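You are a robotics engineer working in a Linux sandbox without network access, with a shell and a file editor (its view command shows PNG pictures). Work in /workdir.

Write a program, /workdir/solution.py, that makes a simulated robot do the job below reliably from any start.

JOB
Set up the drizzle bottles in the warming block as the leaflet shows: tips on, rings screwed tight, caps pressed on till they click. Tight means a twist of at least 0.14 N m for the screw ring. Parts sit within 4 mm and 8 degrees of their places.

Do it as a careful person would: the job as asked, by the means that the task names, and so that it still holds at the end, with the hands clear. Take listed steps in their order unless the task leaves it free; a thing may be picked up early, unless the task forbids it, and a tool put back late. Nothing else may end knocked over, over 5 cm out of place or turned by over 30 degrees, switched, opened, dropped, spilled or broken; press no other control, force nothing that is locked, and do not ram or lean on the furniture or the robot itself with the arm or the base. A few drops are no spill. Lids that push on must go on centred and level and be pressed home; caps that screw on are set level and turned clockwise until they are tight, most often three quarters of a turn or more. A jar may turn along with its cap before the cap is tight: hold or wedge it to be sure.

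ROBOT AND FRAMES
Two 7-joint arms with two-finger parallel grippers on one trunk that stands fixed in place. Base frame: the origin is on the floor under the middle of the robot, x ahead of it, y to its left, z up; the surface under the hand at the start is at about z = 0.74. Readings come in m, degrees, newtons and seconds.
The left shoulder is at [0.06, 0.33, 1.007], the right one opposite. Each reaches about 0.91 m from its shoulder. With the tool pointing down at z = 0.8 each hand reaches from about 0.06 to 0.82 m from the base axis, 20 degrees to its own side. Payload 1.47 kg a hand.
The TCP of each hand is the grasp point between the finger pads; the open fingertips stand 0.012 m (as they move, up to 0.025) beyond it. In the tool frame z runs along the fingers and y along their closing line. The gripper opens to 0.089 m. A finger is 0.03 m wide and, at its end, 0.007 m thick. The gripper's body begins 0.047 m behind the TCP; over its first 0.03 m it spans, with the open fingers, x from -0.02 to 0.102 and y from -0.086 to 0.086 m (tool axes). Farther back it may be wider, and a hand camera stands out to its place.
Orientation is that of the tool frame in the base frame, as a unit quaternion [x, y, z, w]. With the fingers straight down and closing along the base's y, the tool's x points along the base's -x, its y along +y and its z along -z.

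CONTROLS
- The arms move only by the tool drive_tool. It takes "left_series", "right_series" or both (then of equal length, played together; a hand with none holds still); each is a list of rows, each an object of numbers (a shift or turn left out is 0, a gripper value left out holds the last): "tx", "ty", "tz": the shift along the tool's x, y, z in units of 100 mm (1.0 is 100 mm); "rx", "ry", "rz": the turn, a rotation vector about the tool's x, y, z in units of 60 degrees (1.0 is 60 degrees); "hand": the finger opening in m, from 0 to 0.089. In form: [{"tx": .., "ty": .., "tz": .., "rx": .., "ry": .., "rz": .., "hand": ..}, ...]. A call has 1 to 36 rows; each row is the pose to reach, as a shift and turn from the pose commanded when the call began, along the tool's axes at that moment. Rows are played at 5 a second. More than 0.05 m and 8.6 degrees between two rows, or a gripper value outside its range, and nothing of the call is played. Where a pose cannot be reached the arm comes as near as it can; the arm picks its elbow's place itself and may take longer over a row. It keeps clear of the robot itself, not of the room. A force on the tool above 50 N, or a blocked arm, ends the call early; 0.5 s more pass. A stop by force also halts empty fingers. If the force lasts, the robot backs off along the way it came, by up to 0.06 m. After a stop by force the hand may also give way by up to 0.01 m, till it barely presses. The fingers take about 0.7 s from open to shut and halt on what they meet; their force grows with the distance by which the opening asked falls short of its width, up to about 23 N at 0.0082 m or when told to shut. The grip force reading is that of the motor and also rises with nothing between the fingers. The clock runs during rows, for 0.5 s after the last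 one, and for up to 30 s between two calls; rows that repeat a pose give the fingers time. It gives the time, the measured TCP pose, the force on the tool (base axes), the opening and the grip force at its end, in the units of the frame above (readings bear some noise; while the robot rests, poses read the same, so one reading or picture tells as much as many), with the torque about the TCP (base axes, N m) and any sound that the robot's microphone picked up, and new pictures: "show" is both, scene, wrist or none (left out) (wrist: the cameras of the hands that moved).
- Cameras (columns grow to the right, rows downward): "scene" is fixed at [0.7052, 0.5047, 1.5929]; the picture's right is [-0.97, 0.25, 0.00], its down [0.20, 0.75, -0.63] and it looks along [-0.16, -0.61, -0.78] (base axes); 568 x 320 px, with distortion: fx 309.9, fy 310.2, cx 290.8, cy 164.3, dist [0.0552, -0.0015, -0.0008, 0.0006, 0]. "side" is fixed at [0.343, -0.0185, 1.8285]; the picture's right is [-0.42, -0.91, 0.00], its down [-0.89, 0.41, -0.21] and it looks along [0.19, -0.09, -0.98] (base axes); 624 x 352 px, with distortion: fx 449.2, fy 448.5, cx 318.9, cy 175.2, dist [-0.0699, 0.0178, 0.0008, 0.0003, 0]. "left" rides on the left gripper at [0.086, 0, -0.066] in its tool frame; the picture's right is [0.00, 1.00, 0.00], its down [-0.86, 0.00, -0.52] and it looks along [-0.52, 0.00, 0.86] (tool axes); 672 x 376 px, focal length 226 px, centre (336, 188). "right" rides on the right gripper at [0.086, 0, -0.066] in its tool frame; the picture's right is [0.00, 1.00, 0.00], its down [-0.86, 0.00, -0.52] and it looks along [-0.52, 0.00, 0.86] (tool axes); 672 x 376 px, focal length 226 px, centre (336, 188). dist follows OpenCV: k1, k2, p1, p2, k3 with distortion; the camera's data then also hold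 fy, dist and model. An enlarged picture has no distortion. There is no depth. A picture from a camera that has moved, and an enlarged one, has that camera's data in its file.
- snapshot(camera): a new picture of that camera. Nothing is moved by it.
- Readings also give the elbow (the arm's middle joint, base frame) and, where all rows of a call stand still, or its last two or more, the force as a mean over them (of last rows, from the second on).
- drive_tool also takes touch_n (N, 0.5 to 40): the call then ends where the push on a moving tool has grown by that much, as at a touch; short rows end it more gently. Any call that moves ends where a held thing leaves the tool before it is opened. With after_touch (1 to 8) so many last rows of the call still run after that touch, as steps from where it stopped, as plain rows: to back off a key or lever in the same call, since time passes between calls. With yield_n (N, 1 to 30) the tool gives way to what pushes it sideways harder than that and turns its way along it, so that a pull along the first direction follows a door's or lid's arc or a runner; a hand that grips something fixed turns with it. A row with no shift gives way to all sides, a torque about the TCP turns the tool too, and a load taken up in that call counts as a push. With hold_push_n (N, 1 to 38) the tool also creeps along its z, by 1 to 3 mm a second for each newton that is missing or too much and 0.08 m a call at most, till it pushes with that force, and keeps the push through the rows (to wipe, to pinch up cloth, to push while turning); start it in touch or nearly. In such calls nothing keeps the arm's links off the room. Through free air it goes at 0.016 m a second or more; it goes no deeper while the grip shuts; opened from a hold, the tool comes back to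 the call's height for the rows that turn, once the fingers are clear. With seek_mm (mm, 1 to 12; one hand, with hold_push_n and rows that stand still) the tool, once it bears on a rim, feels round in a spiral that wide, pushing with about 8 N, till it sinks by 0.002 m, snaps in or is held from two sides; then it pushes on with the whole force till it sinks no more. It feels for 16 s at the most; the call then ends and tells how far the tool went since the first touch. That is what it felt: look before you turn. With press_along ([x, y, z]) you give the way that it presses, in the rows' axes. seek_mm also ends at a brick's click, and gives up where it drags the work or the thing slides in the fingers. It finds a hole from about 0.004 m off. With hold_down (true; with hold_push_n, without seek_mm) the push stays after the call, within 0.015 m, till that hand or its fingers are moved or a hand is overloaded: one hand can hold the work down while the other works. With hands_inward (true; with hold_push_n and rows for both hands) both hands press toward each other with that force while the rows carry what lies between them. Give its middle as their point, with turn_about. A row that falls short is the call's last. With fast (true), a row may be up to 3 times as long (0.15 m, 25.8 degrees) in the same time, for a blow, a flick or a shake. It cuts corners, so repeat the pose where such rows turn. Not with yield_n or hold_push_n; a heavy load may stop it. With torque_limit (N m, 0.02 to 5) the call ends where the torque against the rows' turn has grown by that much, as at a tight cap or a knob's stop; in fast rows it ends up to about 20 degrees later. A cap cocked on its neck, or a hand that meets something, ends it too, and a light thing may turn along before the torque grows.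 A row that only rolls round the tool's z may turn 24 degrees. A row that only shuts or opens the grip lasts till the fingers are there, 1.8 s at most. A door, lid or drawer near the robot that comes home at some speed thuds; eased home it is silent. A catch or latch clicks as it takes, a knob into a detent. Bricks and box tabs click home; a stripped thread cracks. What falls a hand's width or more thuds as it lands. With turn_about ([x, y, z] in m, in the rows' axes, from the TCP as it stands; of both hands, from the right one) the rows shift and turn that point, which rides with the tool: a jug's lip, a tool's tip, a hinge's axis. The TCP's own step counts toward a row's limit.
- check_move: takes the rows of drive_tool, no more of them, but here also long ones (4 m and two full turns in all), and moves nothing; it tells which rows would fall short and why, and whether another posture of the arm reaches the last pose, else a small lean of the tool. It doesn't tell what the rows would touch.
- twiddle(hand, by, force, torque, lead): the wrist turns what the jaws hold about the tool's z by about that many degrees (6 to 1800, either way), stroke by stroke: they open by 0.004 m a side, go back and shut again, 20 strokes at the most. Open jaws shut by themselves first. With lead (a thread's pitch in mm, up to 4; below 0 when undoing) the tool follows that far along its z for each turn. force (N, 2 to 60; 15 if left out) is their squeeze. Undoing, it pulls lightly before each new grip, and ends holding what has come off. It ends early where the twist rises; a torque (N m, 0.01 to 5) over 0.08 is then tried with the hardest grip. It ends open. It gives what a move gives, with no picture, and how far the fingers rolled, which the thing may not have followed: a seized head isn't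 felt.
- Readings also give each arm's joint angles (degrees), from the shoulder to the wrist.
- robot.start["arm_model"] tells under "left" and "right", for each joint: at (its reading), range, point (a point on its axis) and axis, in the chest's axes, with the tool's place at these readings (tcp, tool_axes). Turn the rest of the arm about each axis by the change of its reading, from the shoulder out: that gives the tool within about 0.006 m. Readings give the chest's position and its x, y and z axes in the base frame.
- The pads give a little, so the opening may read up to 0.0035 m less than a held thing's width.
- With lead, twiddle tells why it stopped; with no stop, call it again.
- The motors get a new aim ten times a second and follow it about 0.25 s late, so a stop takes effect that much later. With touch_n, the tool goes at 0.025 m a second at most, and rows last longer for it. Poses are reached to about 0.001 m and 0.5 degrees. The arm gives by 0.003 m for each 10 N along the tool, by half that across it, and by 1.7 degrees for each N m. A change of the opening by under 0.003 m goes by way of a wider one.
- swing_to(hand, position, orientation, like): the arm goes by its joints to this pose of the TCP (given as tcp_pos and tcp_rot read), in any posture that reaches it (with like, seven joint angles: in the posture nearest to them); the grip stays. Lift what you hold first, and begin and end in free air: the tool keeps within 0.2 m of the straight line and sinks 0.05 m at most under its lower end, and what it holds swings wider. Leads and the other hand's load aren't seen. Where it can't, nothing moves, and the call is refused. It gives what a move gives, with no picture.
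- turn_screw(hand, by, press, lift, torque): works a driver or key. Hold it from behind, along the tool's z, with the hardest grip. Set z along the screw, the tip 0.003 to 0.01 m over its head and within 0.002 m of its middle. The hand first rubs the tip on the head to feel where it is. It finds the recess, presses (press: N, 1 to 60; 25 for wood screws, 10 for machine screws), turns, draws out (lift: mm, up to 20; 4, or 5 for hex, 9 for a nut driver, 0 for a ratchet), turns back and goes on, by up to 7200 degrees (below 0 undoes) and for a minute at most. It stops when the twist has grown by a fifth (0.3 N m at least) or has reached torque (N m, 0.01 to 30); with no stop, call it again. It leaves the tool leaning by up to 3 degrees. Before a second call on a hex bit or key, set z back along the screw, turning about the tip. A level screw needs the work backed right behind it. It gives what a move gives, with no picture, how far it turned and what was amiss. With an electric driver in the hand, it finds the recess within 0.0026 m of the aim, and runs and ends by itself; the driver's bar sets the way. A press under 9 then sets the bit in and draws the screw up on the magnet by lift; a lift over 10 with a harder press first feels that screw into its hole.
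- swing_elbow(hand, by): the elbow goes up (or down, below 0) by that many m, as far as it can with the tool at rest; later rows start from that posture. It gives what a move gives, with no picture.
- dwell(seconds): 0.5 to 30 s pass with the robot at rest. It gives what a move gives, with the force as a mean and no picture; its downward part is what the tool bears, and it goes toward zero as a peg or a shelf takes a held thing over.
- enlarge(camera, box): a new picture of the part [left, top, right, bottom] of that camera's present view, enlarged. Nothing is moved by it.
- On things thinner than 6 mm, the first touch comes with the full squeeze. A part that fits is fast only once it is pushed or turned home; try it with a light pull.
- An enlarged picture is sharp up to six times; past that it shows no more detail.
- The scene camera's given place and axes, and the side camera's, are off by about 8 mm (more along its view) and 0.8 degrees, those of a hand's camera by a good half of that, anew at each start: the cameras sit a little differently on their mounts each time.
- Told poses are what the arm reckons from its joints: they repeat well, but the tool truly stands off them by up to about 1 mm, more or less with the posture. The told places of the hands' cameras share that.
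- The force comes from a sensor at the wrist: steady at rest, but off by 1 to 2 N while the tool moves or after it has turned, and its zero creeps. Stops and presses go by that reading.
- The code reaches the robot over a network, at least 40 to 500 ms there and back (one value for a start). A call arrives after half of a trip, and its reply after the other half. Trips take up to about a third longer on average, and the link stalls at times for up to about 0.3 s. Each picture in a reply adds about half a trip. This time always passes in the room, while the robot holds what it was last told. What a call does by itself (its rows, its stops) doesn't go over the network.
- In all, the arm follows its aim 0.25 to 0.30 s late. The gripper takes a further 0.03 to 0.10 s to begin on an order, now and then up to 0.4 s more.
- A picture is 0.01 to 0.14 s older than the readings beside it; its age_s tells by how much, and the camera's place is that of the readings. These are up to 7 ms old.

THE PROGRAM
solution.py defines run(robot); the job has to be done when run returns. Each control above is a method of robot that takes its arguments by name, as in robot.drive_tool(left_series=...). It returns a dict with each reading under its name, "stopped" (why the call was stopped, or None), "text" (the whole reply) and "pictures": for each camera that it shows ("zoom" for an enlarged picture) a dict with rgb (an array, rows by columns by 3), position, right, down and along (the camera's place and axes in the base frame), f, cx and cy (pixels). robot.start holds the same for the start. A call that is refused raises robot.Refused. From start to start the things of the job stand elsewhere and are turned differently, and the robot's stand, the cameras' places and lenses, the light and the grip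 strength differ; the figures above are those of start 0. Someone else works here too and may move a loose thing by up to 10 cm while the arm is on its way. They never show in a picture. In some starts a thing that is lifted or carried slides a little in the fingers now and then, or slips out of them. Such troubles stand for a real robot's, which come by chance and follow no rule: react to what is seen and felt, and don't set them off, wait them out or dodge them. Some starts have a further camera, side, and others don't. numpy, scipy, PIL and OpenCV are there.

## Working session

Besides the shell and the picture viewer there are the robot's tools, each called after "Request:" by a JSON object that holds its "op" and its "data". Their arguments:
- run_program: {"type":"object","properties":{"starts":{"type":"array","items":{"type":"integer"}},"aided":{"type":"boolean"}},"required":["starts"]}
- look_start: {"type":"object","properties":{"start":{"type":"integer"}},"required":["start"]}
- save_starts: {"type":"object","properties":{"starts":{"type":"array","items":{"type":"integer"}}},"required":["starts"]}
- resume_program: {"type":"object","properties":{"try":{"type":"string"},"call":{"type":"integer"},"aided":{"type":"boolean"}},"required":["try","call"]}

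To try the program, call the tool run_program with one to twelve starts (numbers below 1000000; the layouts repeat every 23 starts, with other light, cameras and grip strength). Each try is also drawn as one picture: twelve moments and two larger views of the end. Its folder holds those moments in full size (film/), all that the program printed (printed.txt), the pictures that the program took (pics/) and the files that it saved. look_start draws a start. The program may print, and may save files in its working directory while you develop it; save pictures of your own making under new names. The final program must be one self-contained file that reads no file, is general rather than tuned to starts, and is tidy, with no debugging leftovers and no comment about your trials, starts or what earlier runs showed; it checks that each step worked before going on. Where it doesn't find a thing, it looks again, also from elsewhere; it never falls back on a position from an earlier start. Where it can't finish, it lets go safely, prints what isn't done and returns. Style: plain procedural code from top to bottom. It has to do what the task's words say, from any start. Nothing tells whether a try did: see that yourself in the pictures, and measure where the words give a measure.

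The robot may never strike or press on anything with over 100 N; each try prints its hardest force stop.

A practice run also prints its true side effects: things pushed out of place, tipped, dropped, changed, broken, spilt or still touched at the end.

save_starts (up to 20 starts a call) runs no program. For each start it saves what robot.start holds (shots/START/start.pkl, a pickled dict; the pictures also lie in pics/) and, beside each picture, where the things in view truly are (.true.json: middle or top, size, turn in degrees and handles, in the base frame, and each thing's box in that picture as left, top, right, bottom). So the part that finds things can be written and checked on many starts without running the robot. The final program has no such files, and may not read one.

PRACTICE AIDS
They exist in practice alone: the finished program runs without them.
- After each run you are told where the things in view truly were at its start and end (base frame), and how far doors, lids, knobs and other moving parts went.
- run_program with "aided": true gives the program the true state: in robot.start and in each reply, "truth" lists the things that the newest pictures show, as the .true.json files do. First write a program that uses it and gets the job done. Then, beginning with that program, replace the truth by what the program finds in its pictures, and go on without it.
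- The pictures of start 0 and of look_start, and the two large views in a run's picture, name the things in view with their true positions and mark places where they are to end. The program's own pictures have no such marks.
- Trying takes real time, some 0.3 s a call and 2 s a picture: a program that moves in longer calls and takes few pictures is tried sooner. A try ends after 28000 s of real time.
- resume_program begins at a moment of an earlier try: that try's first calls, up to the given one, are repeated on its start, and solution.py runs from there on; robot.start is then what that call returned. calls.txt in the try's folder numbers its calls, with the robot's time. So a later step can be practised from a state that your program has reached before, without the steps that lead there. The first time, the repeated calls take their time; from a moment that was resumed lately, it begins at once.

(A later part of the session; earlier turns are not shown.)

```bash
cd /workdir/dev; cat src/p25_find.py src/p30_motion.py
```

```text
# ---------------------------------------------------------------------------------------------
# Finding the loose parts
# ---------------------------------------------------------------------------------------------
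LEAST_SHARE = {"bottle": 0.3, "tip": 0.22, "ring": 0.33, "cap": 0.28}


def resting_turns(kind):
    """The ways a part may stand, lie or lean, as rotations."""
    tilts = {"bottle": {0: range(0, 90, 15), 90: range(0, 360, 8)},
             "tip": {0: [0], 107: range(0, 360, 18)},
             "ring": {0: [0], 180: [0], 22: range(0, 360, 45), 40: range(0, 360, 40), 90: range(0, 360, 20)},
             "cap": {0: [0], 180: [0], 90: range(0, 360, 24)}}[kind]
    return np.array([turn(UP, yaw) @ turn([0, 1, 0], tilt) for tilt in tilts for yaw in tilts[tilt]])


def lowest(kind, pose):
    """The height of a part's lowest point."""
    upward = pose[..., 2, :3]
    if kind == "bottle":
        return (pose[..., 2, 3] + RADIUS[kind] * -np.abs(upward[..., :2]).sum(-1)
                + np.minimum(0, BODY_HEIGHT * upward[..., 2]))
    radius, height = np.array(PROFILE[kind]).T
    return pose[..., 2, 3] + np.min(upward[..., 2:] * height - length(upward[..., :2])[..., None] * radius, -1)


def centre_of(part):
    return place(part["pose"], [UP * HEIGHT[part["kind"]] / 2])[0]


def anchor_of(kind):
    """The point of a part by which it is spotted."""
    return UP * (0.105 if kind == "bottle" else HEIGHT[kind] / 2)


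def inside(box, points, margin=0.0):
    """Which points lie over or under a box."""
    return (np.abs(place(inverse(box[0]), points)[..., :2]) < np.asarray(box[1])[:2] + margin).all(-1)


def floors_near(spot, reach):
    """The heights of the surfaces within reach of a spot."""
    board = world["board"], BOARD_SIZE / 2
    there = [not inside(board, [spot], -reach)[0], inside(board, [spot], reach)[0], inside(block_box(), [spot])[0]]
    return np.array([TABLE_Z, TABLE_Z + BOARD_SIZE[2], TABLE_Z + BOARD_SIZE[2] + BLOCK_SIZE[2]])[there]


def edge_maps(view):
    """Coarse maps of how near an edge lies, for eight directions, and the size of their cells in pixels."""
    if "maps" not in view:
        camera = camera_of(view)
        cell = max(1, round(0.0011 * view["f"] * -camera[2, 2] / (camera[2, 3] - TABLE_Z)))
        maps = []
        for angle in np.arange(8) * np.pi / 8:
            strength = edge_strength(view["tensor"], np.array([np.cos(angle), np.sin(angle)], np.float32))
            strength = cv2.dilate(strength / (2 + strength), np.ones((cell, cell), np.uint8))
            maps.append(cv2.GaussianBlur(strength[cell // 2::cell, cell // 2::cell], (0, 0), 0.9))
        view["maps"] = np.array(maps), cell
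    return view["maps"]


def busy_spots(views, height, middle, half, boxes, most):
    """Places at a height where all views show edges that run several ways."""
    grid = np.stack(np.meshgrid(*(np.arange(m - h, m + h, 0.004) for m, h in zip(middle, half)), [height],
                                indexing="ij"), -1)[:, :, 0]
    total, count = np.zeros(grid.shape[:2]), np.zeros(grid.shape[:2])
    for view in views:
        if "busy" not in view:
            energy = view["tensor"][..., :1] + view["tensor"][..., 2:]
            mean = cv2.GaussianBlur(view["tensor"] * energy / (2 + energy ** 2), (0, 0), 5.0 * edge_maps(view)[1])
            view["busy"] = (mean[..., 0] + mean[..., 2]) / 2 - np.hypot((mean[..., 0] - mean[..., 2]) / 2, mean[..., 1])
        uv = project(view, grid)
        shown = in_picture(view, uv, 6) & ~hidden_in(view, grid.reshape(-1, 3), boxes).reshape(total.shape)
        total += shown * np.log(np.maximum(sample(view["busy"], uv), 0) + 0.004)
        count += shown
    busy = np.exp(total / np.maximum(count, 1)) * (count > 0)
    peaks = (busy == cv2.dilate(busy, np.ones((5, 5), np.uint8))) & (busy > 0.03)
    return list(grid[peaks][np.argsort(-busy[peaks])[:most]])


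def views_on(views, spot, boxes):
    """The three views that look most steeply down on a spot."""
    good = [view for view in views
            if in_picture(view, project(view, [spot]), 8)[0] and not hidden_in(view, spot[None], boxes)[0]]
    return sorted(good, key=lambda view: unit(spot - camera_of(view)[:3, 3])[2])[:3]


def fit_stack(views, layers, pose, pivot, spread, widths, boxes, floor=None):
    """Fits the pose of the lowest of some stacked parts; spread is for shifts, and for turns about the pivot height.

    With floor, the part rests at that height."""
    kind, middle = next(iter(layers)), frame(at=UP * pivot)

    def pose_at(x):
        moved = shifted(pose @ middle @ nudge(x * [0, 0, 0, 1, 1, 1]) @ inverse(middle), x[..., :3])
        return moved if floor is None else shifted(moved, (floor + x[..., 2] - lowest(kind, moved))[..., None] * UP)

    spread = np.array(spread) * ([1] * 5 + [1 if kind == "bottle" else 0.01])
    x, share = fit_edges(views, outline_of(layers), lambda x, view: inverse(camera_of(view)) @ pose_at(x),
                         spread, widths, boxes)
    return dict(kind=kind, pose=pose_at(x), share=share, floor=floor)


def fit_part(views, kind, pose, spread, widths, boxes, floor=None):
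    return fit_stack(views, {kind: 0.0}, pose, HEIGHT[kind] / 2, spread, widths, boxes, floor)


def best_of(fits):
    return max(fits, key=lambda part: part["share"], default=None)


def scan(views, kind, spot, reach, boxes):
    """Tries every resting pose of a kind of part around spot (for a bottle: its neck) and fits the best ones."""
    steps = np.arange(-reach, reach + 0.001, 0.002)
    grid = np.array(list(itertools.product(spot[0] + steps, spot[1] + steps, floors_near(spot, reach + 0.02))))
    anchor, outline, ranked = anchor_of(kind), outline_of({kind: 0.0}), []
    for rot in resting_turns(kind):
        rise = (rot @ anchor)[2] - lowest(kind, frame(rot))
        if np.abs(grid[:, 2] + rise - spot[2]).min() > 0.045:
            continue
        anchors = grid + UP * rise
        total, count = np.zeros(len(grid)), 0
        for view in views:
            to_camera = inverse(camera_of(view)) @ frame(rot, anchors.mean(0) - rot @ anchor)
            _, uv, normal, _ = visible_edges(view, outline, to_camera, boxes, 1.6)
            maps, cell = edge_maps(view)
            shift = project(view, anchors) - project(view, [anchors.mean(0)])
            u, v = np.moveaxis(((uv[:, None] + shift + 0.5) / cell).astype(int), -1, 0)
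            bins = np.round(np.arctan2(normal[:, 1], normal[:, 0]) * 8 / np.pi).astype(int) % 8
            total += maps[bins[:, None], v.clip(0, maps.shape[1] - 1), u.clip(0, maps.shape[2] - 1)].sum(0)
            count += len(uv)
        best = total.argmax()
        ranked.append((total[best] / (count + 10), frame(rot, anchors[best] - rot @ anchor), grid[best, 2]))
    ranked.sort(key=lambda entry: -entry[0])
    return [fit_part(views, kind, pose, [0.004, 0.004, 0.002, 8, 8, 8], [0.002, 0.0015, 0.001, 0.0005, 0.0003], boxes, floor)
            for worth, pose, floor in ranked[:4] if worth > 0.17]


def polish(views, fits, boxes):
    """The best of some fits after each has been shaken out of near misses and tried end for end."""
    dice, kind, better = np.random.default_rng(0), fits[0]["kind"], []
    flips = [frame()] + [frame(turn([0, 1, 0], 180), UP * HEIGHT[kind])] * (180 in REST_TILTS[kind])
    for part, flip in itertools.product(fits, flips):
        for _ in range(4):
            shaken = part["pose"] @ flip @ nudge(dice.normal(size=6) * [0.0007, 0.0007, 0.0007, 3, 3, 1])
            better.append(fit_part(views, kind, shaken, [0.003, 0.003, 0.002, 6, 6, 6],
                                   [0.0007, 0.0005, 0.0003, 0.0002], boxes, part["floor"]))
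    return best_of(fits + better)


def tilt_of(pose):
    return angle_between(pose[:3, 2], UP)


def squared_up(part, within=10):
    """A part's pose with its y level and, if it nearly stands or lies flat, doing so exactly."""
    kind, pose = part["kind"], part["pose"]
    tilt = tilt_of(pose)
    tilt = next((rest for rest in REST_TILTS[kind] if abs(rest - tilt) < within), tilt)
    ahead = pose[:3, 0] if tilt in (0, 180) else pose[:3, 2]
    rot = turn(UP, np.degrees(np.arctan2(ahead[1], ahead[0]))) @ turn([0, 1, 0], tilt)
    return frame(rot, centre_of(part) - rot[:, 2] * HEIGHT[kind] / 2)


def colour_name(views, part, boxes):
    """What a part's colour says it is: a bottle's filling, else whether it's the colour of its kind."""
    kind, pose = part["kind"], part["pose"]
    out = apply(turn(UP, np.arange(0, 360, 90)), [1.0, 0.0, 0.0])

    def wall(radius, heights):
        points = np.vstack([out * radius + UP * z for z in heights])
        return colours_at(views, place(pose, points), np.tile(out, (len(heights), 1)) @ pose[:3, :3].T, boxes)

    def ends(radius):
        return np.vstack([colours_at(views, place(pose, out * radius + UP * z), way * pose[:3, 2], boxes)
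                          for z, way in ((0.0, -1), (HEIGHT[kind], 1))])

    if kind == "bottle":
        body, neck = wall(0.022, (0.015, 0.03, 0.045, 0.06, 0.072)), wall(0.0128, (0.1, 0.105, 0.11))
        if min(len(body), len(neck)) < 2:
            return "unknown"
        body, neck = np.median(body, 0), np.median(neck, 0)
        return "dark" if body.sum() < 0.55 * neck.sum() else "pink" if pinkness(body / neck) > 0.09 else "white"
    if kind == "tip":
        return "steel"
    colours = np.vstack([wall(RADIUS[kind], [HEIGHT[kind] / 2]), ends(RADIUS[kind] * (0.87 if kind == "ring" else 0.7))])
    if len(colours) < 2:
        return None
    if kind == "cap":
        red, green, blue = np.log(colours).T
        return "red" if np.percentile(red - green - 0.5 * np.abs(green - blue), 70) > 0.55 else None
    light = np.percentile(colours, 75, axis=0)
    return "white" if light.min() > 80 and light.min() > 0.68 * light.max() else None


def collides(part, other):
    """Whether two parts would have to overlap."""
    return clearance(part["pose"], part_balls(part["kind"]) * [1, 1, 1, 0.45], part_boxes(other)) < 0


def boxes_of(parts):
    return [block_box()] + [box for part in parts for box in part_boxes(part)]


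def doubt(part):
    """How much to distrust a find because closer looks found nothing of its kind there."""
    return 0.15 * sum(kind == part["kind"] and length(at - centre_of(part)) < 0.015 for kind, at in world["mirages"])


def find_parts(views, known):
    """The parts that the views show on the table or on the block, apart from the known ones."""
    far, found = world["board"][0, 3] + BOARD_SIZE[0] / 2 + 0.02, []
    table = [(far + 0.26) / 2, world["board"][1, 3]], [(far - 0.26) / 2, 0.6]
    for kind in ("bottle", "ring", "cap", "tip"):
        missing, boxes, fits = 3 - sum(part["kind"] == kind for part in known), boxes_of(known + found), []
        if not missing:
            continue
        spots = busy_spots(views, TABLE_Z + 0.022, *table, boxes, 45)
        if kind == "bottle":
            spots += busy_spots(views, TABLE_Z + 0.12, *table, boxes, 45)
        else:
            spots += busy_spots(views, TABLE_Z + 0.078, world["block"][:2, 3], BLOCK_SIZE[:2] / 2, boxes, 4 * len(known[:3]))
        for spot in spots:
            best = views_on(views, spot, boxes)
            fits += [best_of(scan(best, kind, spot, 0.012, boxes))] if best else []
        for part in sorted(filter(None, fits), key=lambda part: doubt(part) - part["share"]):
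            if missing and part["share"] > LEAST_SHARE[kind] and not any(collides(part, other) for other in known + found):
                if tilt_of(part["pose"]) > 8 and kind == "ring":
                    part = polish(views_on(views, centre_of(part), boxes) or views, [part], boxes)
                part.update(pose=squared_up(part), colour=colour_name(views, part, boxes), well=None, tries=0)
                if part["colour"]:
                    found.append(part)
                    missing -= 1
    return found


# ---------------------------------------------------------------------------------------------
# Keeping clear of things
# ---------------------------------------------------------------------------------------------
def fingertip(opening):
    """How far the fingertips stand beyond the TCP."""
    return np.interp(opening, [0.0, 0.02, 0.036, 0.05, 0.07, WIDE_OPEN], [0.025, 0.0253, 0.0246, 0.023, 0.0187, 0.012])


def finger_balls(opening):
    """The fingers as balls (x, y, z, radius) in the tool frame; the first eight are their ends."""
    end, pad = fingertip(opening), opening / 2
    rows = [(0.002, 0.002, (-0.0135, -0.0045, 0.0045, 0.0135))]
    rows += [(back, 0.0038, (-0.012, -0.004, 0.004, 0.012)) for back in (0.0038, 0.011)]
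    rows += [(back, 0.007, (-0.009, 0.0, 0.009)) for back in (0.018, 0.028, 0.038, 0.048)]
    return np.array([(x, side * (pad + radius), end - back, radius)
                     for back, radius, across in rows for x in across for side in (-1, 1)])


def body_balls(opening, margin=0.004):
    """The gripper behind its fingers as balls (x, y, z, radius) in the tool frame, with a margin."""
    end, pad = fingertip(opening), opening / 2
    balls = []
    for side in (-1, 1):
        balls += [(0, side * (pad + out), end - back, 0.012 + margin)
                  for out, back in ((0.018, 0.055), (0.030, 0.064), (0.042, 0.068))]
        balls += [(0, side * 0.026, z, 0.028 + margin) for z in (-0.074, -0.10, -0.13)]
        balls += [(x, side * y, -0.056, 0.01 + margin) for x in (-0.016, 0.016) for y in (0.012, 0.038)]
        balls += [(-0.044, side * 0.009, z, 0.015 + margin) for z in (-0.093, -0.11)]
    balls += [(0.092, 0, -0.076, 0.023 + margin), (0.055, 0, -0.108, 0.012 + margin)]
    balls += [(0, 0, z, radius + margin) for z, radius in ((-0.16, 0.04), (-0.2, 0.046), (-0.245, 0.052))]
    return np.array(balls)


def part_balls(kind):
    """A part as balls in its own frame."""
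    radius = RADIUS[kind]
    if kind == "bottle":
        return np.array([(0, 0, z, r) for z, r in ((0.022, radius), (0.06, radius), (0.106, 0.014))])
    return np.array([(0, 0, HEIGHT[kind] / 2, max(radius, HEIGHT[kind] / 2))])


def part_boxes(part):
    """A part as boxes (pose, half sizes)."""
    kind, radius = part["kind"], RADIUS[part["kind"]]
    layers = {"bottle": [(radius, 0.0, 0.088), (0.013, 0.088, 0.120)],
              "tip": [(0.0115, 0.0, 0.02), (0.007, 0.02, 0.04)]}.get(kind, [(radius * 0.93, 0.0, HEIGHT[kind])])
    return [(part["pose"] @ frame(at=[0, 0, (low + high) / 2]), [r, r, (high - low) / 2]) for r, low, high in layers]


def block_box():
    return world["block"] @ frame(at=[0, 0, -BLOCK_SIZE[2] / 2]), BLOCK_SIZE / 2


def floor_boxes():
    return [(frame(at=[0.8, 0, TABLE_Z - 0.1]), [1.0, 1.5, 0.1]), (world["board"], BOARD_SIZE / 2)]


def thing_boxes(without=()):
    """The block and the parts as boxes."""
    return boxes_of([part for part in world["parts"] if not any(part is other for other in without)])


def obstacles(without=()):
    """All there is to keep clear of, with zones for the leaflet, the side wall and an unsurveyed table."""
    unknown = [] if world["surveyed"] else [(frame(at=[0.8, 0, TABLE_Z]), [1.0, 1.5, 0.14])]
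    if "board" not in world:
        return unknown
    zones = [(world["board"] @ frame(turn([0, 1, 0], 18), [0.335, 0, 0.11]), [0.075, 0.45, 0.17]),
             (world["board"] @ frame(at=[0, -0.86, 0.3]), [1.0, 0.2, 0.6])]
    return floor_boxes() + zones + unknown + thing_boxes(without)


def clearance(poses, balls, boxes):
    """For each pose, the least gap between its balls and the boxes."""
    points = place(poses, balls[:, :3])
    least = np.full(points.shape[:-2], np.inf)
    for pose, half in boxes:
        beyond = np.abs((points - pose[:3, 3]) @ pose[:3, :3]) - half
        gap = length(np.maximum(beyond, 0)) + np.minimum(beyond.max(-1), 0) - balls[:, 3]
        least = np.minimum(least, gap.min(-1))
    return least


def arm_clearance(hand, joints, boxes):
    _, elbow, wrist = forward(hand, joints)
    along = np.stack([elbow + share * (wrist - elbow) for share in (0.0, 0.33, 0.66, 1.0)], -2)
    return clearance(frame(at=along), np.array([[0, 0, 0, 0.068]]), boxes).min(-1)


# ---------------------------------------------------------------------------------------------
# Moving
# ---------------------------------------------------------------------------------------------
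def note(reply):
    world["reading"] = reply
    return reply


def tool_pose(hand):
    reading = world["reading"]
    return frame(Rotation.from_quat(reading[hand + "_tcp_rot"]).as_matrix(), reading[hand + "_tcp_pos"])


def opening_of(hand):
    return world["reading"][hand + "_opening"]


def joints_of(hand):
    return np.array(world["reading"][hand + "_joint angles"], float)


def drive(robot, hand, rows, **options):
    return note(robot.drive_tool(**{hand + "_series": rows}, **options))


def glide(robot, hand, target, step=0.015, **options):
    """Moves the tool straight to target."""
    change = inverse(tool_pose(hand)) @ target
    twist = Rotation.from_matrix(change[:3, :3]).as_rotvec(degrees=True)
    count = min(35, 1 + int(max(length(change[:3, 3]) / step, length(twist) / 5.0)))
    whole = np.r_[change[:3, 3] * 10, twist / 60]
    rows = [dict(zip(("tx", "ty", "tz", "rx", "ry", "rz"), (whole * (k + 1) / count).tolist())) for k in range(count)]
    return drive(robot, hand, rows, **options)


def move(robot, hand, target):
    """Moves the tool straight to target through what should be free air."""
    stopped = glide(robot, hand, target)["stopped"]
    if stopped and length(target[:3, 3] - tool_pose(hand)[:3, 3]) > 0.003:
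        raise RuntimeError(f"the {hand} arm stopped on its way: {stopped}")


def set_opening(robot, hand, opening):
    return drive(robot, hand, [{"hand": float(min(opening, WIDE_OPEN))}] * 2)


def swing(robot, hand, joints, pose):
    """Moves the tool to pose by the joints or, if the robot won't do that, in a straight line."""
    try:
        reply = note(robot.swing_to(hand=hand, position=pose[:3, 3].tolist(), like=joints.tolist(),
                                    orientation=Rotation.from_matrix(pose[:3, :3]).as_quat().tolist()))
    except robot.Refused:
        reply = glide(robot, hand, pose)
    if reply["stopped"]:
        raise RuntimeError(f"the {hand} arm stopped on its way: {reply['stopped']}")


def carried_balls(hand):
    """The gripper and what it holds."""
    balls = [finger_balls(opening_of(hand)), body_balls(opening_of(hand))]
    held = world["held"].get(hand)
    if held is not None:
        load = part_balls(held["kind"])
        balls.append(np.c_[place(held["grip"], load[:, :3]), load[:, 3]])
    return np.vstack(balls)


def raised(hand, pose, near):
    """Joint angles for the tool high above pose, drawn toward the shoulder as far as the reach demands."""
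    inward = unit((world["arms"][hand]["point"][0] - pose[:3, 3]) * [1, 1, 0])
    rise = max(0.0, TABLE_Z + 0.33 - pose[2, 3])
    pulls = np.array([0.0, 0.04, 0.08, 0.13, 0.2])
    joints, cost = postures(hand, shifted(pose, rise * UP + pulls[:, None] * inward), near)
    return [joints[np.argmin(cost + 5 * pulls)]] if np.isfinite(cost.min()) else []


def rest_pose(hand, ahead=0.28, aside=0.38):
    return frame(tool_axes(0.0, 0.0), [ahead, SIDE[hand] * aside, TABLE_Z + 0.36])


def idle_hand_box(hand):
    """The room that the other hand takes up while this one works."""
    return frame(at=rest_pose(hand)[:3, 3] * [1, -1, 1] + 0.17 * UP), [0.09, 0.08, 0.19]


def travel(robot, hand, target, near=None):
    """Takes the tool through free air to target, by the joints, on a way that is clear of the known things."""
    (joints,), (cost,) = postures(hand, target[None], near)
    if not np.isfinite(cost):
        raise RuntimeError(f"a pose is out of the {hand} arm's reach")
    start, boxes, balls = joints_of(hand), obstacles() + [idle_hand_box(hand)], carried_balls(hand)
    above_start, above_end = raised(hand, tool_pose(hand), start), raised(hand, target, joints)
    middle = list(postures(hand, rest_pose(hand, ahead=0.42, aside=0.25)[None])[0])
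    ways = [[], above_start, above_end, above_start + above_end, above_start + middle + above_end]
    shares, worth = np.linspace(0, 1, 30)[:, None], []
    for vias in ways:
        stops = [start] + vias + [joints]
        path = np.vstack([a + shares * (b - a) for a, b in zip(stops, stops[1:])])
        poses = forward(hand, path)[0]
        gap = np.minimum(clearance(poses, balls, boxes), arm_clearance(hand, path, boxes))
        from_ends = [length(poses[:, :3, 3] - poses[end, :3, 3]) for end in (0, -1)]
        wanted = np.min([np.minimum(gap[end], 0.012) + 0.2 * from_ends[end] for end in (0, -1)], 0)
        worth.append(min(0.0, np.min(gap - np.minimum(wanted, 0.04) + 0.003)))
        if worth[-1] == 0.0:
            break
    stops, legs = [start] + ways[int(np.argmax(worth))] + [joints], []
    for a, b in zip(stops, stops[1:]):
        count = 1 + int(np.max(np.abs(b - a) / [45, 45, 45, 45, 90, 60, 200]))
        legs += [a + (b - a) * (k + 1) / count for k in range(count)]
    for leg in legs[:-1]:
        swing(robot, hand, leg, forward(hand, leg)[0])
    swing(robot, hand, joints, target)
    if length(target[:3, 3] - tool_pose(hand)[:3, 3]) > 0.02:
        raise RuntimeError(f"the {hand} arm fell short of a pose")


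def rest(robot, hands=HANDS):
    """Takes these hands out of the way."""
    for hand in hands:
        if length(tool_pose(hand)[:3, 3] - rest_pose(hand)[:3, 3]) > 0.02:
            travel(robot, hand, rest_pose(hand))


def make_room(robot, hand):
    rest(robot, [other for other in HANDS if other != hand])
```

```bash
cd /workdir/dev; cat src/p40_plan.py src/p45_look.py
```

```text
# ---------------------------------------------------------------------------------------------
# Choosing a hand and a grip that suit both where a part lies and where it is to go
# ---------------------------------------------------------------------------------------------
APPROACH = 0.085
OPEN_FOR = {"bottle": 0.062, "tip": 0.037, "ring": 0.048, "cap": 0.026}
# The stretch of each part's axis to grip, and how much of it makes a firm hold.
GRIP_ZONE = {"bottle": (0.046, 0.080, 0.020), "tip": (0.003, 0.015, 0.008),
             "ring": (0.002, 0.019, 0.010), "cap": (0.002, 0.016, 0.009)}
# What the fingers must leave free of a part and of its seat: (half width, from, to) along its axis.
KEEP_FREE = {"bottle": [(0.04, 0.03, 0.046)], "tip": [(0.0075, -0.016, 0.0015), (0.022, -0.035, -0.022)],
             "ring": [(0.022, -0.03, -0.006)], "cap": [(0.006, -0.025, -0.004), (0.018, -0.04, -0.025)]}
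# How far above its seat a part leaves the seat in view, and how far above it it may first touch something.
HOVER = {"bottle": 0.08, "tip": 0.045, "ring": 0.075, "cap": 0.04}
ENTRY = {"bottle": WELL_DEPTH, "tip": 0.007, "ring": 0.016, "cap": 0.008}


@functools.cache
def grips_for(kind, seating):
    """For each lean of the tool against a part's axis, the tool's poses in the part's frame that hold it, with costs.

    For seating, the fingers must also leave room for what the part goes on."""
    low, high, firm = GRIP_ZONE[kind]
    end, grips = fingertip(WIDTH[kind]), []
    across, depth = (a.ravel() for a in np.meshgrid(np.arange(-16, 17) * 0.0015, np.arange(-0.004, 0.024, 0.001)))
    axis = np.linspace(low, high, 16)[:, None] * UP
    free = np.array([[x, 0, z] for half, a, b in KEEP_FREE[kind]
                     for x in np.linspace(-half, half, 9) for z in np.linspace(a, b, 4)])
    free = free if seating else free[free[:, 2] > 0]
    for lean in [*range(-170, 101, 10), 107, *range(120, 181, 10)]:
        rot = tool_axes(0.0, lean)
        tools = frame(rot, UP * (low + high) / 2 - np.c_[across, 0 * across, end - depth] @ rot.T)
        on_axis, on_free = place(inverse(tools), axis), place(inverse(tools), free)
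        within = np.minimum(0.0145 - np.abs(on_axis[..., 0]), np.minimum(end - on_axis[..., 2], on_axis[..., 2] + 0.008))
        hold = np.clip(within / 0.005, 0, 1).mean(1) * (high - low) / firm
        overlap = np.minimum(0.0155 - np.abs(on_free[..., 0]), end - on_free[..., 2]).max(1, initial=-1.0)
        good = ((hold > 0.55) & (overlap < -0.0022)
                & (clearance(tools, body_balls(WIDTH[kind]), part_boxes(dict(kind=kind, pose=frame()))) > 0))
        cost = 6 * (1 - np.minimum(hold, 1)) + 40 * np.abs(across) + abs(lean) / 40 + 1.5 * (kind == "ring" and lean != 0)
        if good.any():
            grips.append((tools[good], cost[good]))
    return grips


def fingertip_gap(poses, kind, boxes):
    return clearance(poses, np.vstack([finger_balls(opening)[:8] for opening in (WIDTH[kind], OPEN_FOR[kind])]), boxes)


def crowding(poses, kind, without):
    """The cost of how near the open gripper comes to things when it goes in to poses (inf: too near)."""
    way = np.stack([backed_off(poses, back) for back in (0.0, 0.02, 0.05, APPROACH)])
    fingers = np.vstack([finger_balls(opening) for opening in (WIDTH[kind], OPEN_FOR[kind])])
    gap = np.minimum(clearance(way, fingers, thing_boxes(without)),
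                     clearance(way, body_balls(OPEN_FOR[kind]), obstacles(without)) / 2).min(0)
    grounded = clearance(way, fingers, floor_boxes()).min(0) < 0.0012
    return np.where((gap < 0.0015) | grounded, np.inf, 5 * np.clip(1 - gap / 0.012, 0, 1) ** 2)


def reaching(hand, poses, cost, ends):
    """Adds to the cost of tool poses how awkward they and the poses ends(poses) are for the arm. Also gives joints."""
    joints, cost = np.zeros((len(poses), 7)), cost.copy()
    open_ = np.flatnonzero(np.isfinite(cost))
    if len(open_):
        joints[open_], awkward = postures(hand, poses[open_])
        gap = arm_clearance(hand, joints[open_], obstacles() + [idle_hand_box(hand)])
        cost[open_] += awkward + np.where(gap < 0.004, np.inf, 3 * np.clip(1 - gap / 0.03, 0, 1))
    for end in ends:
        open_ = np.flatnonzero(np.isfinite(cost))
        if len(open_):
            cost[open_] += 0.3 * postures(hand, end(poses[open_]), joints[open_])[1]
    return joints, cost


def pick_options(part, lay_at=None):
    """The best way to take a part up, for each hand and lean. With lay_at it must be possible to lay it down so tilted."""
    kind, options = part["kind"], []
    spun = part["pose"] @ frame(turn(UP, np.arange(0, 360, 90 if kind == "bottle" else 15)))
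    for tools, costs in grips_for(kind, lay_at is None):
        if lay_at is not None:
            laid = resting_poses(kind, lay_at, [[0.0, 0.0, TABLE_Z]], [0.0])[:, None] @ tools
            costs = np.where(fingertip_gap(laid, kind, floor_boxes()[:1]).max(0) > 0.002, costs, np.inf)
        poses = spun[(spun @ tools[0])[:, 2, 2] < -0.33, None] @ tools
        if not len(poses):
            continue
        gap = fingertip_gap(poses, kind, floor_boxes())
        cost = np.where(gap > 0.0018, costs + np.clip((0.005 - gap) / 0.003, 0, 1), np.inf)
        best = cost.argmin(1)
        poses, cost = poses[np.arange(len(best)), best], cost.min(1)
        cost += crowding(poses, kind, [part]) + np.degrees(np.arccos(np.minimum(-poses[:, 2, 2], 1))) / 40
        for hand in HANDS:
            joints, total = reaching(hand, poses, cost, [lambda p: backed_off(p, APPROACH), lambda p: shifted(p, 0.05 * UP)])
            total += history_cost(part, hand, poses)
            k = total.argmin()
            if np.isfinite(total[k]):
                options.append(dict(part=part, hand=hand, pick=poses[k], pick_joints=joints[k], tool=tools[best[k]],
                                    cost=total[k]))
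    return sorted(options, key=lambda option: option["cost"])


def alike(a, b):
    """Whether tool poses point and are rolled nearly the same."""
    return np.trace(np.swapaxes(a[..., :3, :3], -1, -2) @ b[..., :3, :3], axis1=-2, axis2=-1) > 2.85


def history_cost(part, hand, poses):
    """Shuns the grasps that have failed near a part, and favours the one that the hand is already poised for."""
    cost = -1.5 * (alike(poses, tool_pose(hand)) & (length(poses[:, :3, 3] - tool_pose(hand)[:3, 3]) < 0.22))
    for failed_hand, failed in world["failed"]:
        if failed_hand == hand and length(failed[:3, 3] - centre_of(part)) < 0.05:
            cost = cost + 3.0 * alike(poses, failed)
    return cost


def place_option(hand, kind, tool, targets, rise, without):
    """The best of some poses for a part that is held with the tool at tool in its frame."""
    poses = targets @ tool
    cost = np.where(poses[:, 2, 2] < 0.35, 0.0, np.inf)
    cost[np.isfinite(cost)] = crowding(poses[np.isfinite(cost)], kind, without)
    joints, cost = reaching(hand, poses, cost, [lambda p: shifted(p, rise * UP), lambda p: backed_off(p, rise)])
    k = cost.argmin()
    return dict(target=targets[k], put=poses[k], put_joints=joints[k], cost=cost[k])


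def best_plan(picks, places):
    """The cheapest pair of a way to pick and one of places(pick), or None."""
    best = None
    for pick in picks:
        if best is not None and pick["cost"] > best["cost"]:
            break
        for put in places(pick):
            if pick["cost"] + put["cost"] < (np.inf if best is None else best["cost"]):
                best = {**pick, **put, "cost": pick["cost"] + put["cost"]}
    return best


def stack_in(well):
    """The parts at a well, from the bottle up."""
    return [part for kind in SEAT for part in world["parts"] if part["well"] == well and part["kind"] == kind]


def well_floor(well):
    return world["block"] @ frame(at=[0, (well - 1) * WELL_PITCH, -WELL_DEPTH])


def seat_pose(kind, well):
    """Where a part is to be let go in a well or on the bottle there."""
    if kind == "bottle":
        return well_floor(well)
    foot = place(stack_in(well)[0]["pose"], [UP * (THREAD_START if kind == "ring" else SEAT[kind])])[0]
    return frame(world["block"][:3, :3], foot)


def seat_option(hand, part, tool, well, rise=None):
    kind = part["kind"]
    targets = seat_pose(kind, well) @ frame(turn(UP, np.arange(0, 360, 90 if kind == "bottle" else 15)))
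    return dict(place_option(hand, kind, tool, targets, rise or HOVER[kind], [part] + stack_in(well)), well=well)


def resting_poses(kind, tilt, spots, yaws):
    """Poses of a part so tilted with its middle over spots and its lowest point just over them, either side up."""
    rots = np.array([turn(UP, yaw) @ turn([0, 1, 0], tilt) @ turn(UP, spin) for yaw in yaws for spin in (0, 180)])
    poses = frame(rots, -rots[:, :, 2] * HEIGHT[kind] / 2)
    poses = shifted(poses, (0.001 - lowest(kind, poses))[:, None] * UP)
    return shifted(poses, np.array(spots)[:, None]).reshape(-1, 4, 4)


def free_spots(part):
    """Some flat, roomy places on the board or the table within easy reach."""
    board, room = (world["board"], BOARD_SIZE / 2), HEIGHT[part["kind"]] / 2 + 0.02
    spots = np.array(list(itertools.product(np.arange(0.38, 0.72, 0.02), np.arange(-0.36, 0.37, 0.02), [TABLE_Z])))
    on_board = inside(board, spots, -room)
    spots = (spots + on_board[:, None] * BOARD_SIZE[2] * UP)[on_board | ~inside(board, spots, room)]
    gap = clearance(frame(at=spots + 0.01 * UP), np.zeros((1, 4)), thing_boxes([part])) - room
    cost = length(spots[:, :2] - [0.52, 0.0]) - 4 * np.minimum(gap, 0.08)
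    cost[(gap < 0) | inside(block_box(), spots, 0.08)] = np.inf
    chosen = []
    for _ in range(5):
        chosen.append(spots[cost.argmin()])
        cost[length(spots - chosen[-1]) < 0.08] += 1.0
    return chosen


def lay_option(hand, part, tool, tilt):
    targets = resting_poses(part["kind"], tilt, free_spots(part), np.arange(0, 360 if tilt else 180, 30))
    return dict(place_option(hand, part["kind"], tool, targets, 0.04, [part]), well=None)


def plan_seating(part, wells):
    """A plan that takes a part straight to one of these wells, or None."""
    return best_plan(pick_options(part), lambda pick: [seat_option(pick["hand"], part, pick["tool"], well) for well in wells])


def plan_relay(part):
    """A plan that lays a part down again where and how it is easier to take, or None."""
    kind, tilt = part["kind"], tilt_of(part["pose"])
    for lay_at in (105, 125) if tilt > 135 else (0, min(REST_TILTS[kind], key=lambda rest: abs(rest - tilt))):
        plan = best_plan(pick_options(part, lay_at)[:12],
                         lambda pick: [lay_option(pick["hand"], part, pick["tool"], lay_at)])
        if plan is not None:
            return plan
    return None


def gets_boxed_in(part):
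    """Whether a part stands so near the block that it would be hard to take with the bottles set up."""
    if not inside(block_box(), [centre_of(part)], 0.06)[0]:
        return False
    parts = world["parts"]
    world["parts"] = [dict(kind=kind, pose=shifted(well_floor(well), SEAT[kind] * UP)) for kind in SEAT for well in WELLS]
    options = pick_options(part)
    world["parts"] = parts
    return not options or options[0]["cost"] > 6


# ---------------------------------------------------------------------------------------------
# Looking
# ---------------------------------------------------------------------------------------------
def look(robot, hand, point, radius):
    """A view of what lies within radius of a point, enlarged."""
    tool, focal, size = tool_pose(hand), *world["lens"][hand]
    seen = place(inverse(tool @ CAMERA_ON_TOOL @ world["mount"][hand]), [point])[0]
    half = size / 2 * np.clip(focal * radius / seen[2] / (size[1] / 2), 1 / 6, 1)
    middle = np.clip(size / 2 + focal * seen[:2] / seen[2], half, size - half)
    reply = robot.enlarge(camera=hand, box=[round(edge) for edge in np.r_[middle - half, middle + half]])
    return make_view(reply["pictures"]["zoom"], hand, tool, opening_of(hand))


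def held_boxes(hand, tool):
    part = world["held"].get(hand)
    return [] if part is None else part_boxes(dict(part, pose=tool @ part["grip"]))


def within_reach(hand, pose, pivot):
    """The pose, tilted about pivot toward the shoulder as far as it takes to reach it with ease, or None."""
    tilts = np.arange(0.0, 50.0, 5.0)
    across = unit(np.cross(pivot - world["arms"][hand]["point"][0], UP))
    poses = frame(turn(across, tilts), pivot) @ shifted(pose, -pivot)
    cost = postures(hand, poses)[1] + tilts / 5
    cost[clearance(poses, carried_balls(hand), obstacles() + [idle_hand_box(hand)]) < 0.01] = np.inf
    return poses[cost.argmin()] if np.isfinite(cost.min()) else None


def look_from(robot, hand, point, heading, lean, distance, radius):
    """Takes the camera to that distance from a point and looks at it. Returns the view in a list, if there is one."""
    rot = tool_axes(heading, lean)
    sight = CAMERA_ON_TOOL[:3, :3] @ unit([0.0, -0.28, 1.0])
    pose = within_reach(hand, frame(rot, point - rot @ (distance * sight + CAMERA_ON_TOOL[:3, 3])), point)
    if pose is None:
        return []
    travel(robot, hand, pose)
    return [look(robot, hand, point, radius)]


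def look_twice(robot, hand, point, radius, boxes):
    """Two views of a point from the best places beside the tool's present one; boxes are what may hide it."""
    shifts = np.array([[0, 35, 0], [0, -35, 0], [0, 20, -15], [0, -20, -15], [35, 0, -5], [-35, 0, -5], [0, 0, 0]]) / 1000
    poses = tool_pose(hand) @ frame(at=shifts)
    probes = point + 0.25 * radius * np.vstack([np.eye(3), -np.eye(3), [0, 0, 0]])
    eyes = (poses @ CAMERA_ON_TOOL)[:, :3, 3]
    cost = np.array([4 * hidden(probes, eye, finger_boxes(pose, opening_of(hand)) + held_boxes(hand, pose) + boxes).mean()
                     for pose, eye in zip(poses, eyes)])
    gap = clearance(poses, carried_balls(hand), obstacles())
    cost[:-1] += np.where((gap < min(0.008, gap[-1])) | (postures(hand, poses, joints_of(hand))[1] > 12), np.inf, 0)[:-1]
    pairs = cost + cost[:, None] - angle_between(eyes - point, (eyes - point)[:, None]) / 15
    views = []
    for k in np.unravel_index(pairs.argmin(), pairs.shape):
        move(robot, hand, poses[k])
        views.append(dict(look(robot, hand, point, radius), blinds=held_boxes(hand, tool_pose(hand))))
    return views


def set_block(block):
    """Notes the block's pose; what stands in it goes along."""
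    for part in world["parts"]:
        if part["well"] is not None:
            part["pose"] = block @ inverse(world["block"]) @ part["pose"]
    world["block"] = block
    world.setdefault("board", block @ frame(at=[BOARD_AHEAD, 0, -BLOCK_SIZE[2] - BOARD_SIZE[2] / 2]))


def block_is_there(view):
    return fit_block([view], world["block"], [0.005, 0.005, 0.001, 1.0], thing_boxes()[1:]) is not None


def find_block(robot, hand):
    """Finds the block and, by it, how the hand's camera sits on its mount. Returns the views taken."""
    for x, y in ((0.6, 0.05), (0.68, 0.15), (0.52, -0.08)):
        views = look_from(robot, hand, np.array([x, SIDE[hand] * y, TABLE_Z]), 0.0, 17.0, 0.44, 0.23)
        if world["block"] is not None and (not views or block_is_there(views[0])):
            block = world["block"]
        else:
            block = spot_block(views[0]) if views else None
        if block is None:
            continue
        if hand not in world["calibrated"]:
            world["block"] = block
            toward = angle_about(UP, np.eye(3)[0], block[:3, 3] - world["arms"][hand]["point"][0])
            for heading, lean in ((115, 0), (0, 0), (0, 45), (-115, 0)):
                views += look_from(robot, hand, block[:3, 3] + [0, 0.03 * SIDE[hand], 0], toward + heading, lean, 0.26, 0.135)
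            block = calibrate(hand, views, block)
        if block is not None:
            world["calibrated"].add(hand)
            set_block(block)
            return views
    raise RuntimeError("the warming block wasn't found")


def survey(robot):
    """Looks the table over from above with both hand cameras and lists the loose parts anew."""
    world.update(surveyed=False, parts=[part for part in world["parts"] if part["well"] is not None])
    views, (ahead, aside) = [], world["dice"].uniform(-0.05, 0.05, 2) * (world["labels"] is not None)
    for hand in HANDS:
        make_room(robot, hand)
        set_opening(robot, hand, WIDE_OPEN)
        views += find_block(robot, hand)
        far, middle = world["block"][0, 3] + 0.09, world["board"][1, 3]
        for x, y in ((far, 0.06), (far, 0.36), (0.43, 0.36), (0.43, 0.06)):
            point = np.array([x + ahead, middle + SIDE[hand] * (y + aside), TABLE_Z])
            views += look_from(robot, hand, point, 0.0, 17.0, 0.44, 0.23)
    world["parts"] += find_parts(views, world["parts"])
    world["labels"] = world["labels"] or read_labels(views, thing_boxes()[1:])
    world["surveyed"] = world["labels"] is not None


def look_closely(robot, hand, part):
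    """Measures a loose part anew from where the hand is poised to take it."""
    kind, boxes = part["kind"], thing_boxes([part])
    views = look_twice(robot, hand, centre_of(part), HEIGHT[kind] / 2 + 0.03, boxes)
    fits = sorted(scan(views, kind, place(part["pose"], [anchor_of(kind)])[0], 0.02, boxes), key=lambda fit: -fit["share"])
    fit = polish(views, fits[:2], boxes) if fits else None
    if fit is not None and fit["share"] > LEAST_SHARE[kind]:
        fit["pose"] = squared_up(fit)
        colour = colour_name(views, fit, boxes)
        if colour:
            part.update(pose=fit["pose"], colour=part["colour"] if colour == "unknown" else colour)
            return
    world["mirages"].append((kind, centre_of(part)))
    world["surveyed"] = False
    raise RuntimeError(f"a {kind} isn't where it was seen")


def fit_near(views, layers, pose, pivot, spread, boxes):
    """The best of several fits of stacked parts that start from around a pose."""
    starts = np.vstack([np.zeros(3), np.diag(spread[:3]), -np.diag(spread[:3])])
    return best_of([fit_stack(views, layers, shifted(pose, start), pivot, spread,
                              [0.001, 0.0007, 0.0005, 0.0003, 0.0002], boxes) for start in starts])


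def other_boxes(well):
    return thing_boxes(stack_in(well))


def find_seat(robot, hand, well):
    """Measures the well, or what stands in it, from where the hand hovers over it."""
    stack = stack_in(well)
    if not stack:
        mouth = well_floor(well)[:3, 3] + WELL_DEPTH * UP
        block = fit_block(look_twice(robot, hand, mouth, 0.09, []), world["block"], [0.004, 0.004, 0.001, 1.0],
                          thing_boxes()[1:])
        if block is not None:
            set_block(block)
        return block is not None
    bottle, top = stack[0], SEAT[stack[-1]["kind"]] + HEIGHT[stack[-1]["kind"]] / 2 * (len(stack) > 1)
    top = max(top, HEIGHT["bottle"])
    views = look_twice(robot, hand, place(bottle["pose"], [top * UP])[0], 0.04, other_boxes(well))
    fit = fit_near(views, {part["kind"]: SEAT[part["kind"]] for part in stack}, bottle["pose"], top,
                   [0.002, 0.002, 0.001, 1, 1, 3], other_boxes(well))
    if fit["share"] < 0.2:
        return False
    for part in stack:
        part["pose"] = shifted(fit["pose"], SEAT[part["kind"]] * fit["pose"][:3, 2])
    return True


def find_grip(robot, hand):
    """Measures how the held part sits in the fingers."""
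    part, tool = world["held"][hand], tool_pose(hand)
    kind, part["pose"] = part["kind"], tool @ part["grip"]
    view = look(robot, hand, centre_of(part), HEIGHT[kind] / 2 + 0.02)
    fit = fit_near([view], {kind: 0.0}, part["pose"], sum(GRIP_ZONE[kind][:2]) / 2, [0.0012, 0.0012, 0.003, 2, 2, 1], [])
    if fit["share"] > 0.2:
        part["grip"] = inverse(tool) @ fit["pose"]


def inspect(robot, hand, part):
    """Measures a seated part from where the hand is. Returns how far it stands over its noted place, or None if it's gone."""
    kind, boxes = part["kind"], other_boxes(part["well"])
    views = look_twice(robot, hand, place(part["pose"], [anchor_of(kind)])[0], 0.04, boxes)
    fit = fit_near(views, {kind: 0.0}, part["pose"], anchor_of(kind)[2], [0.002, 0.002, 0.004, 3, 3, 3], boxes)
    if fit["share"] < 0.2:
        return None
    offset = place(fit["pose"], [anchor_of(kind)])[0] - place(part["pose"], [anchor_of(kind)])[0]
    part["pose"] = shifted(part["pose"], offset * [1, 1, 0])
    return offset[2]
```

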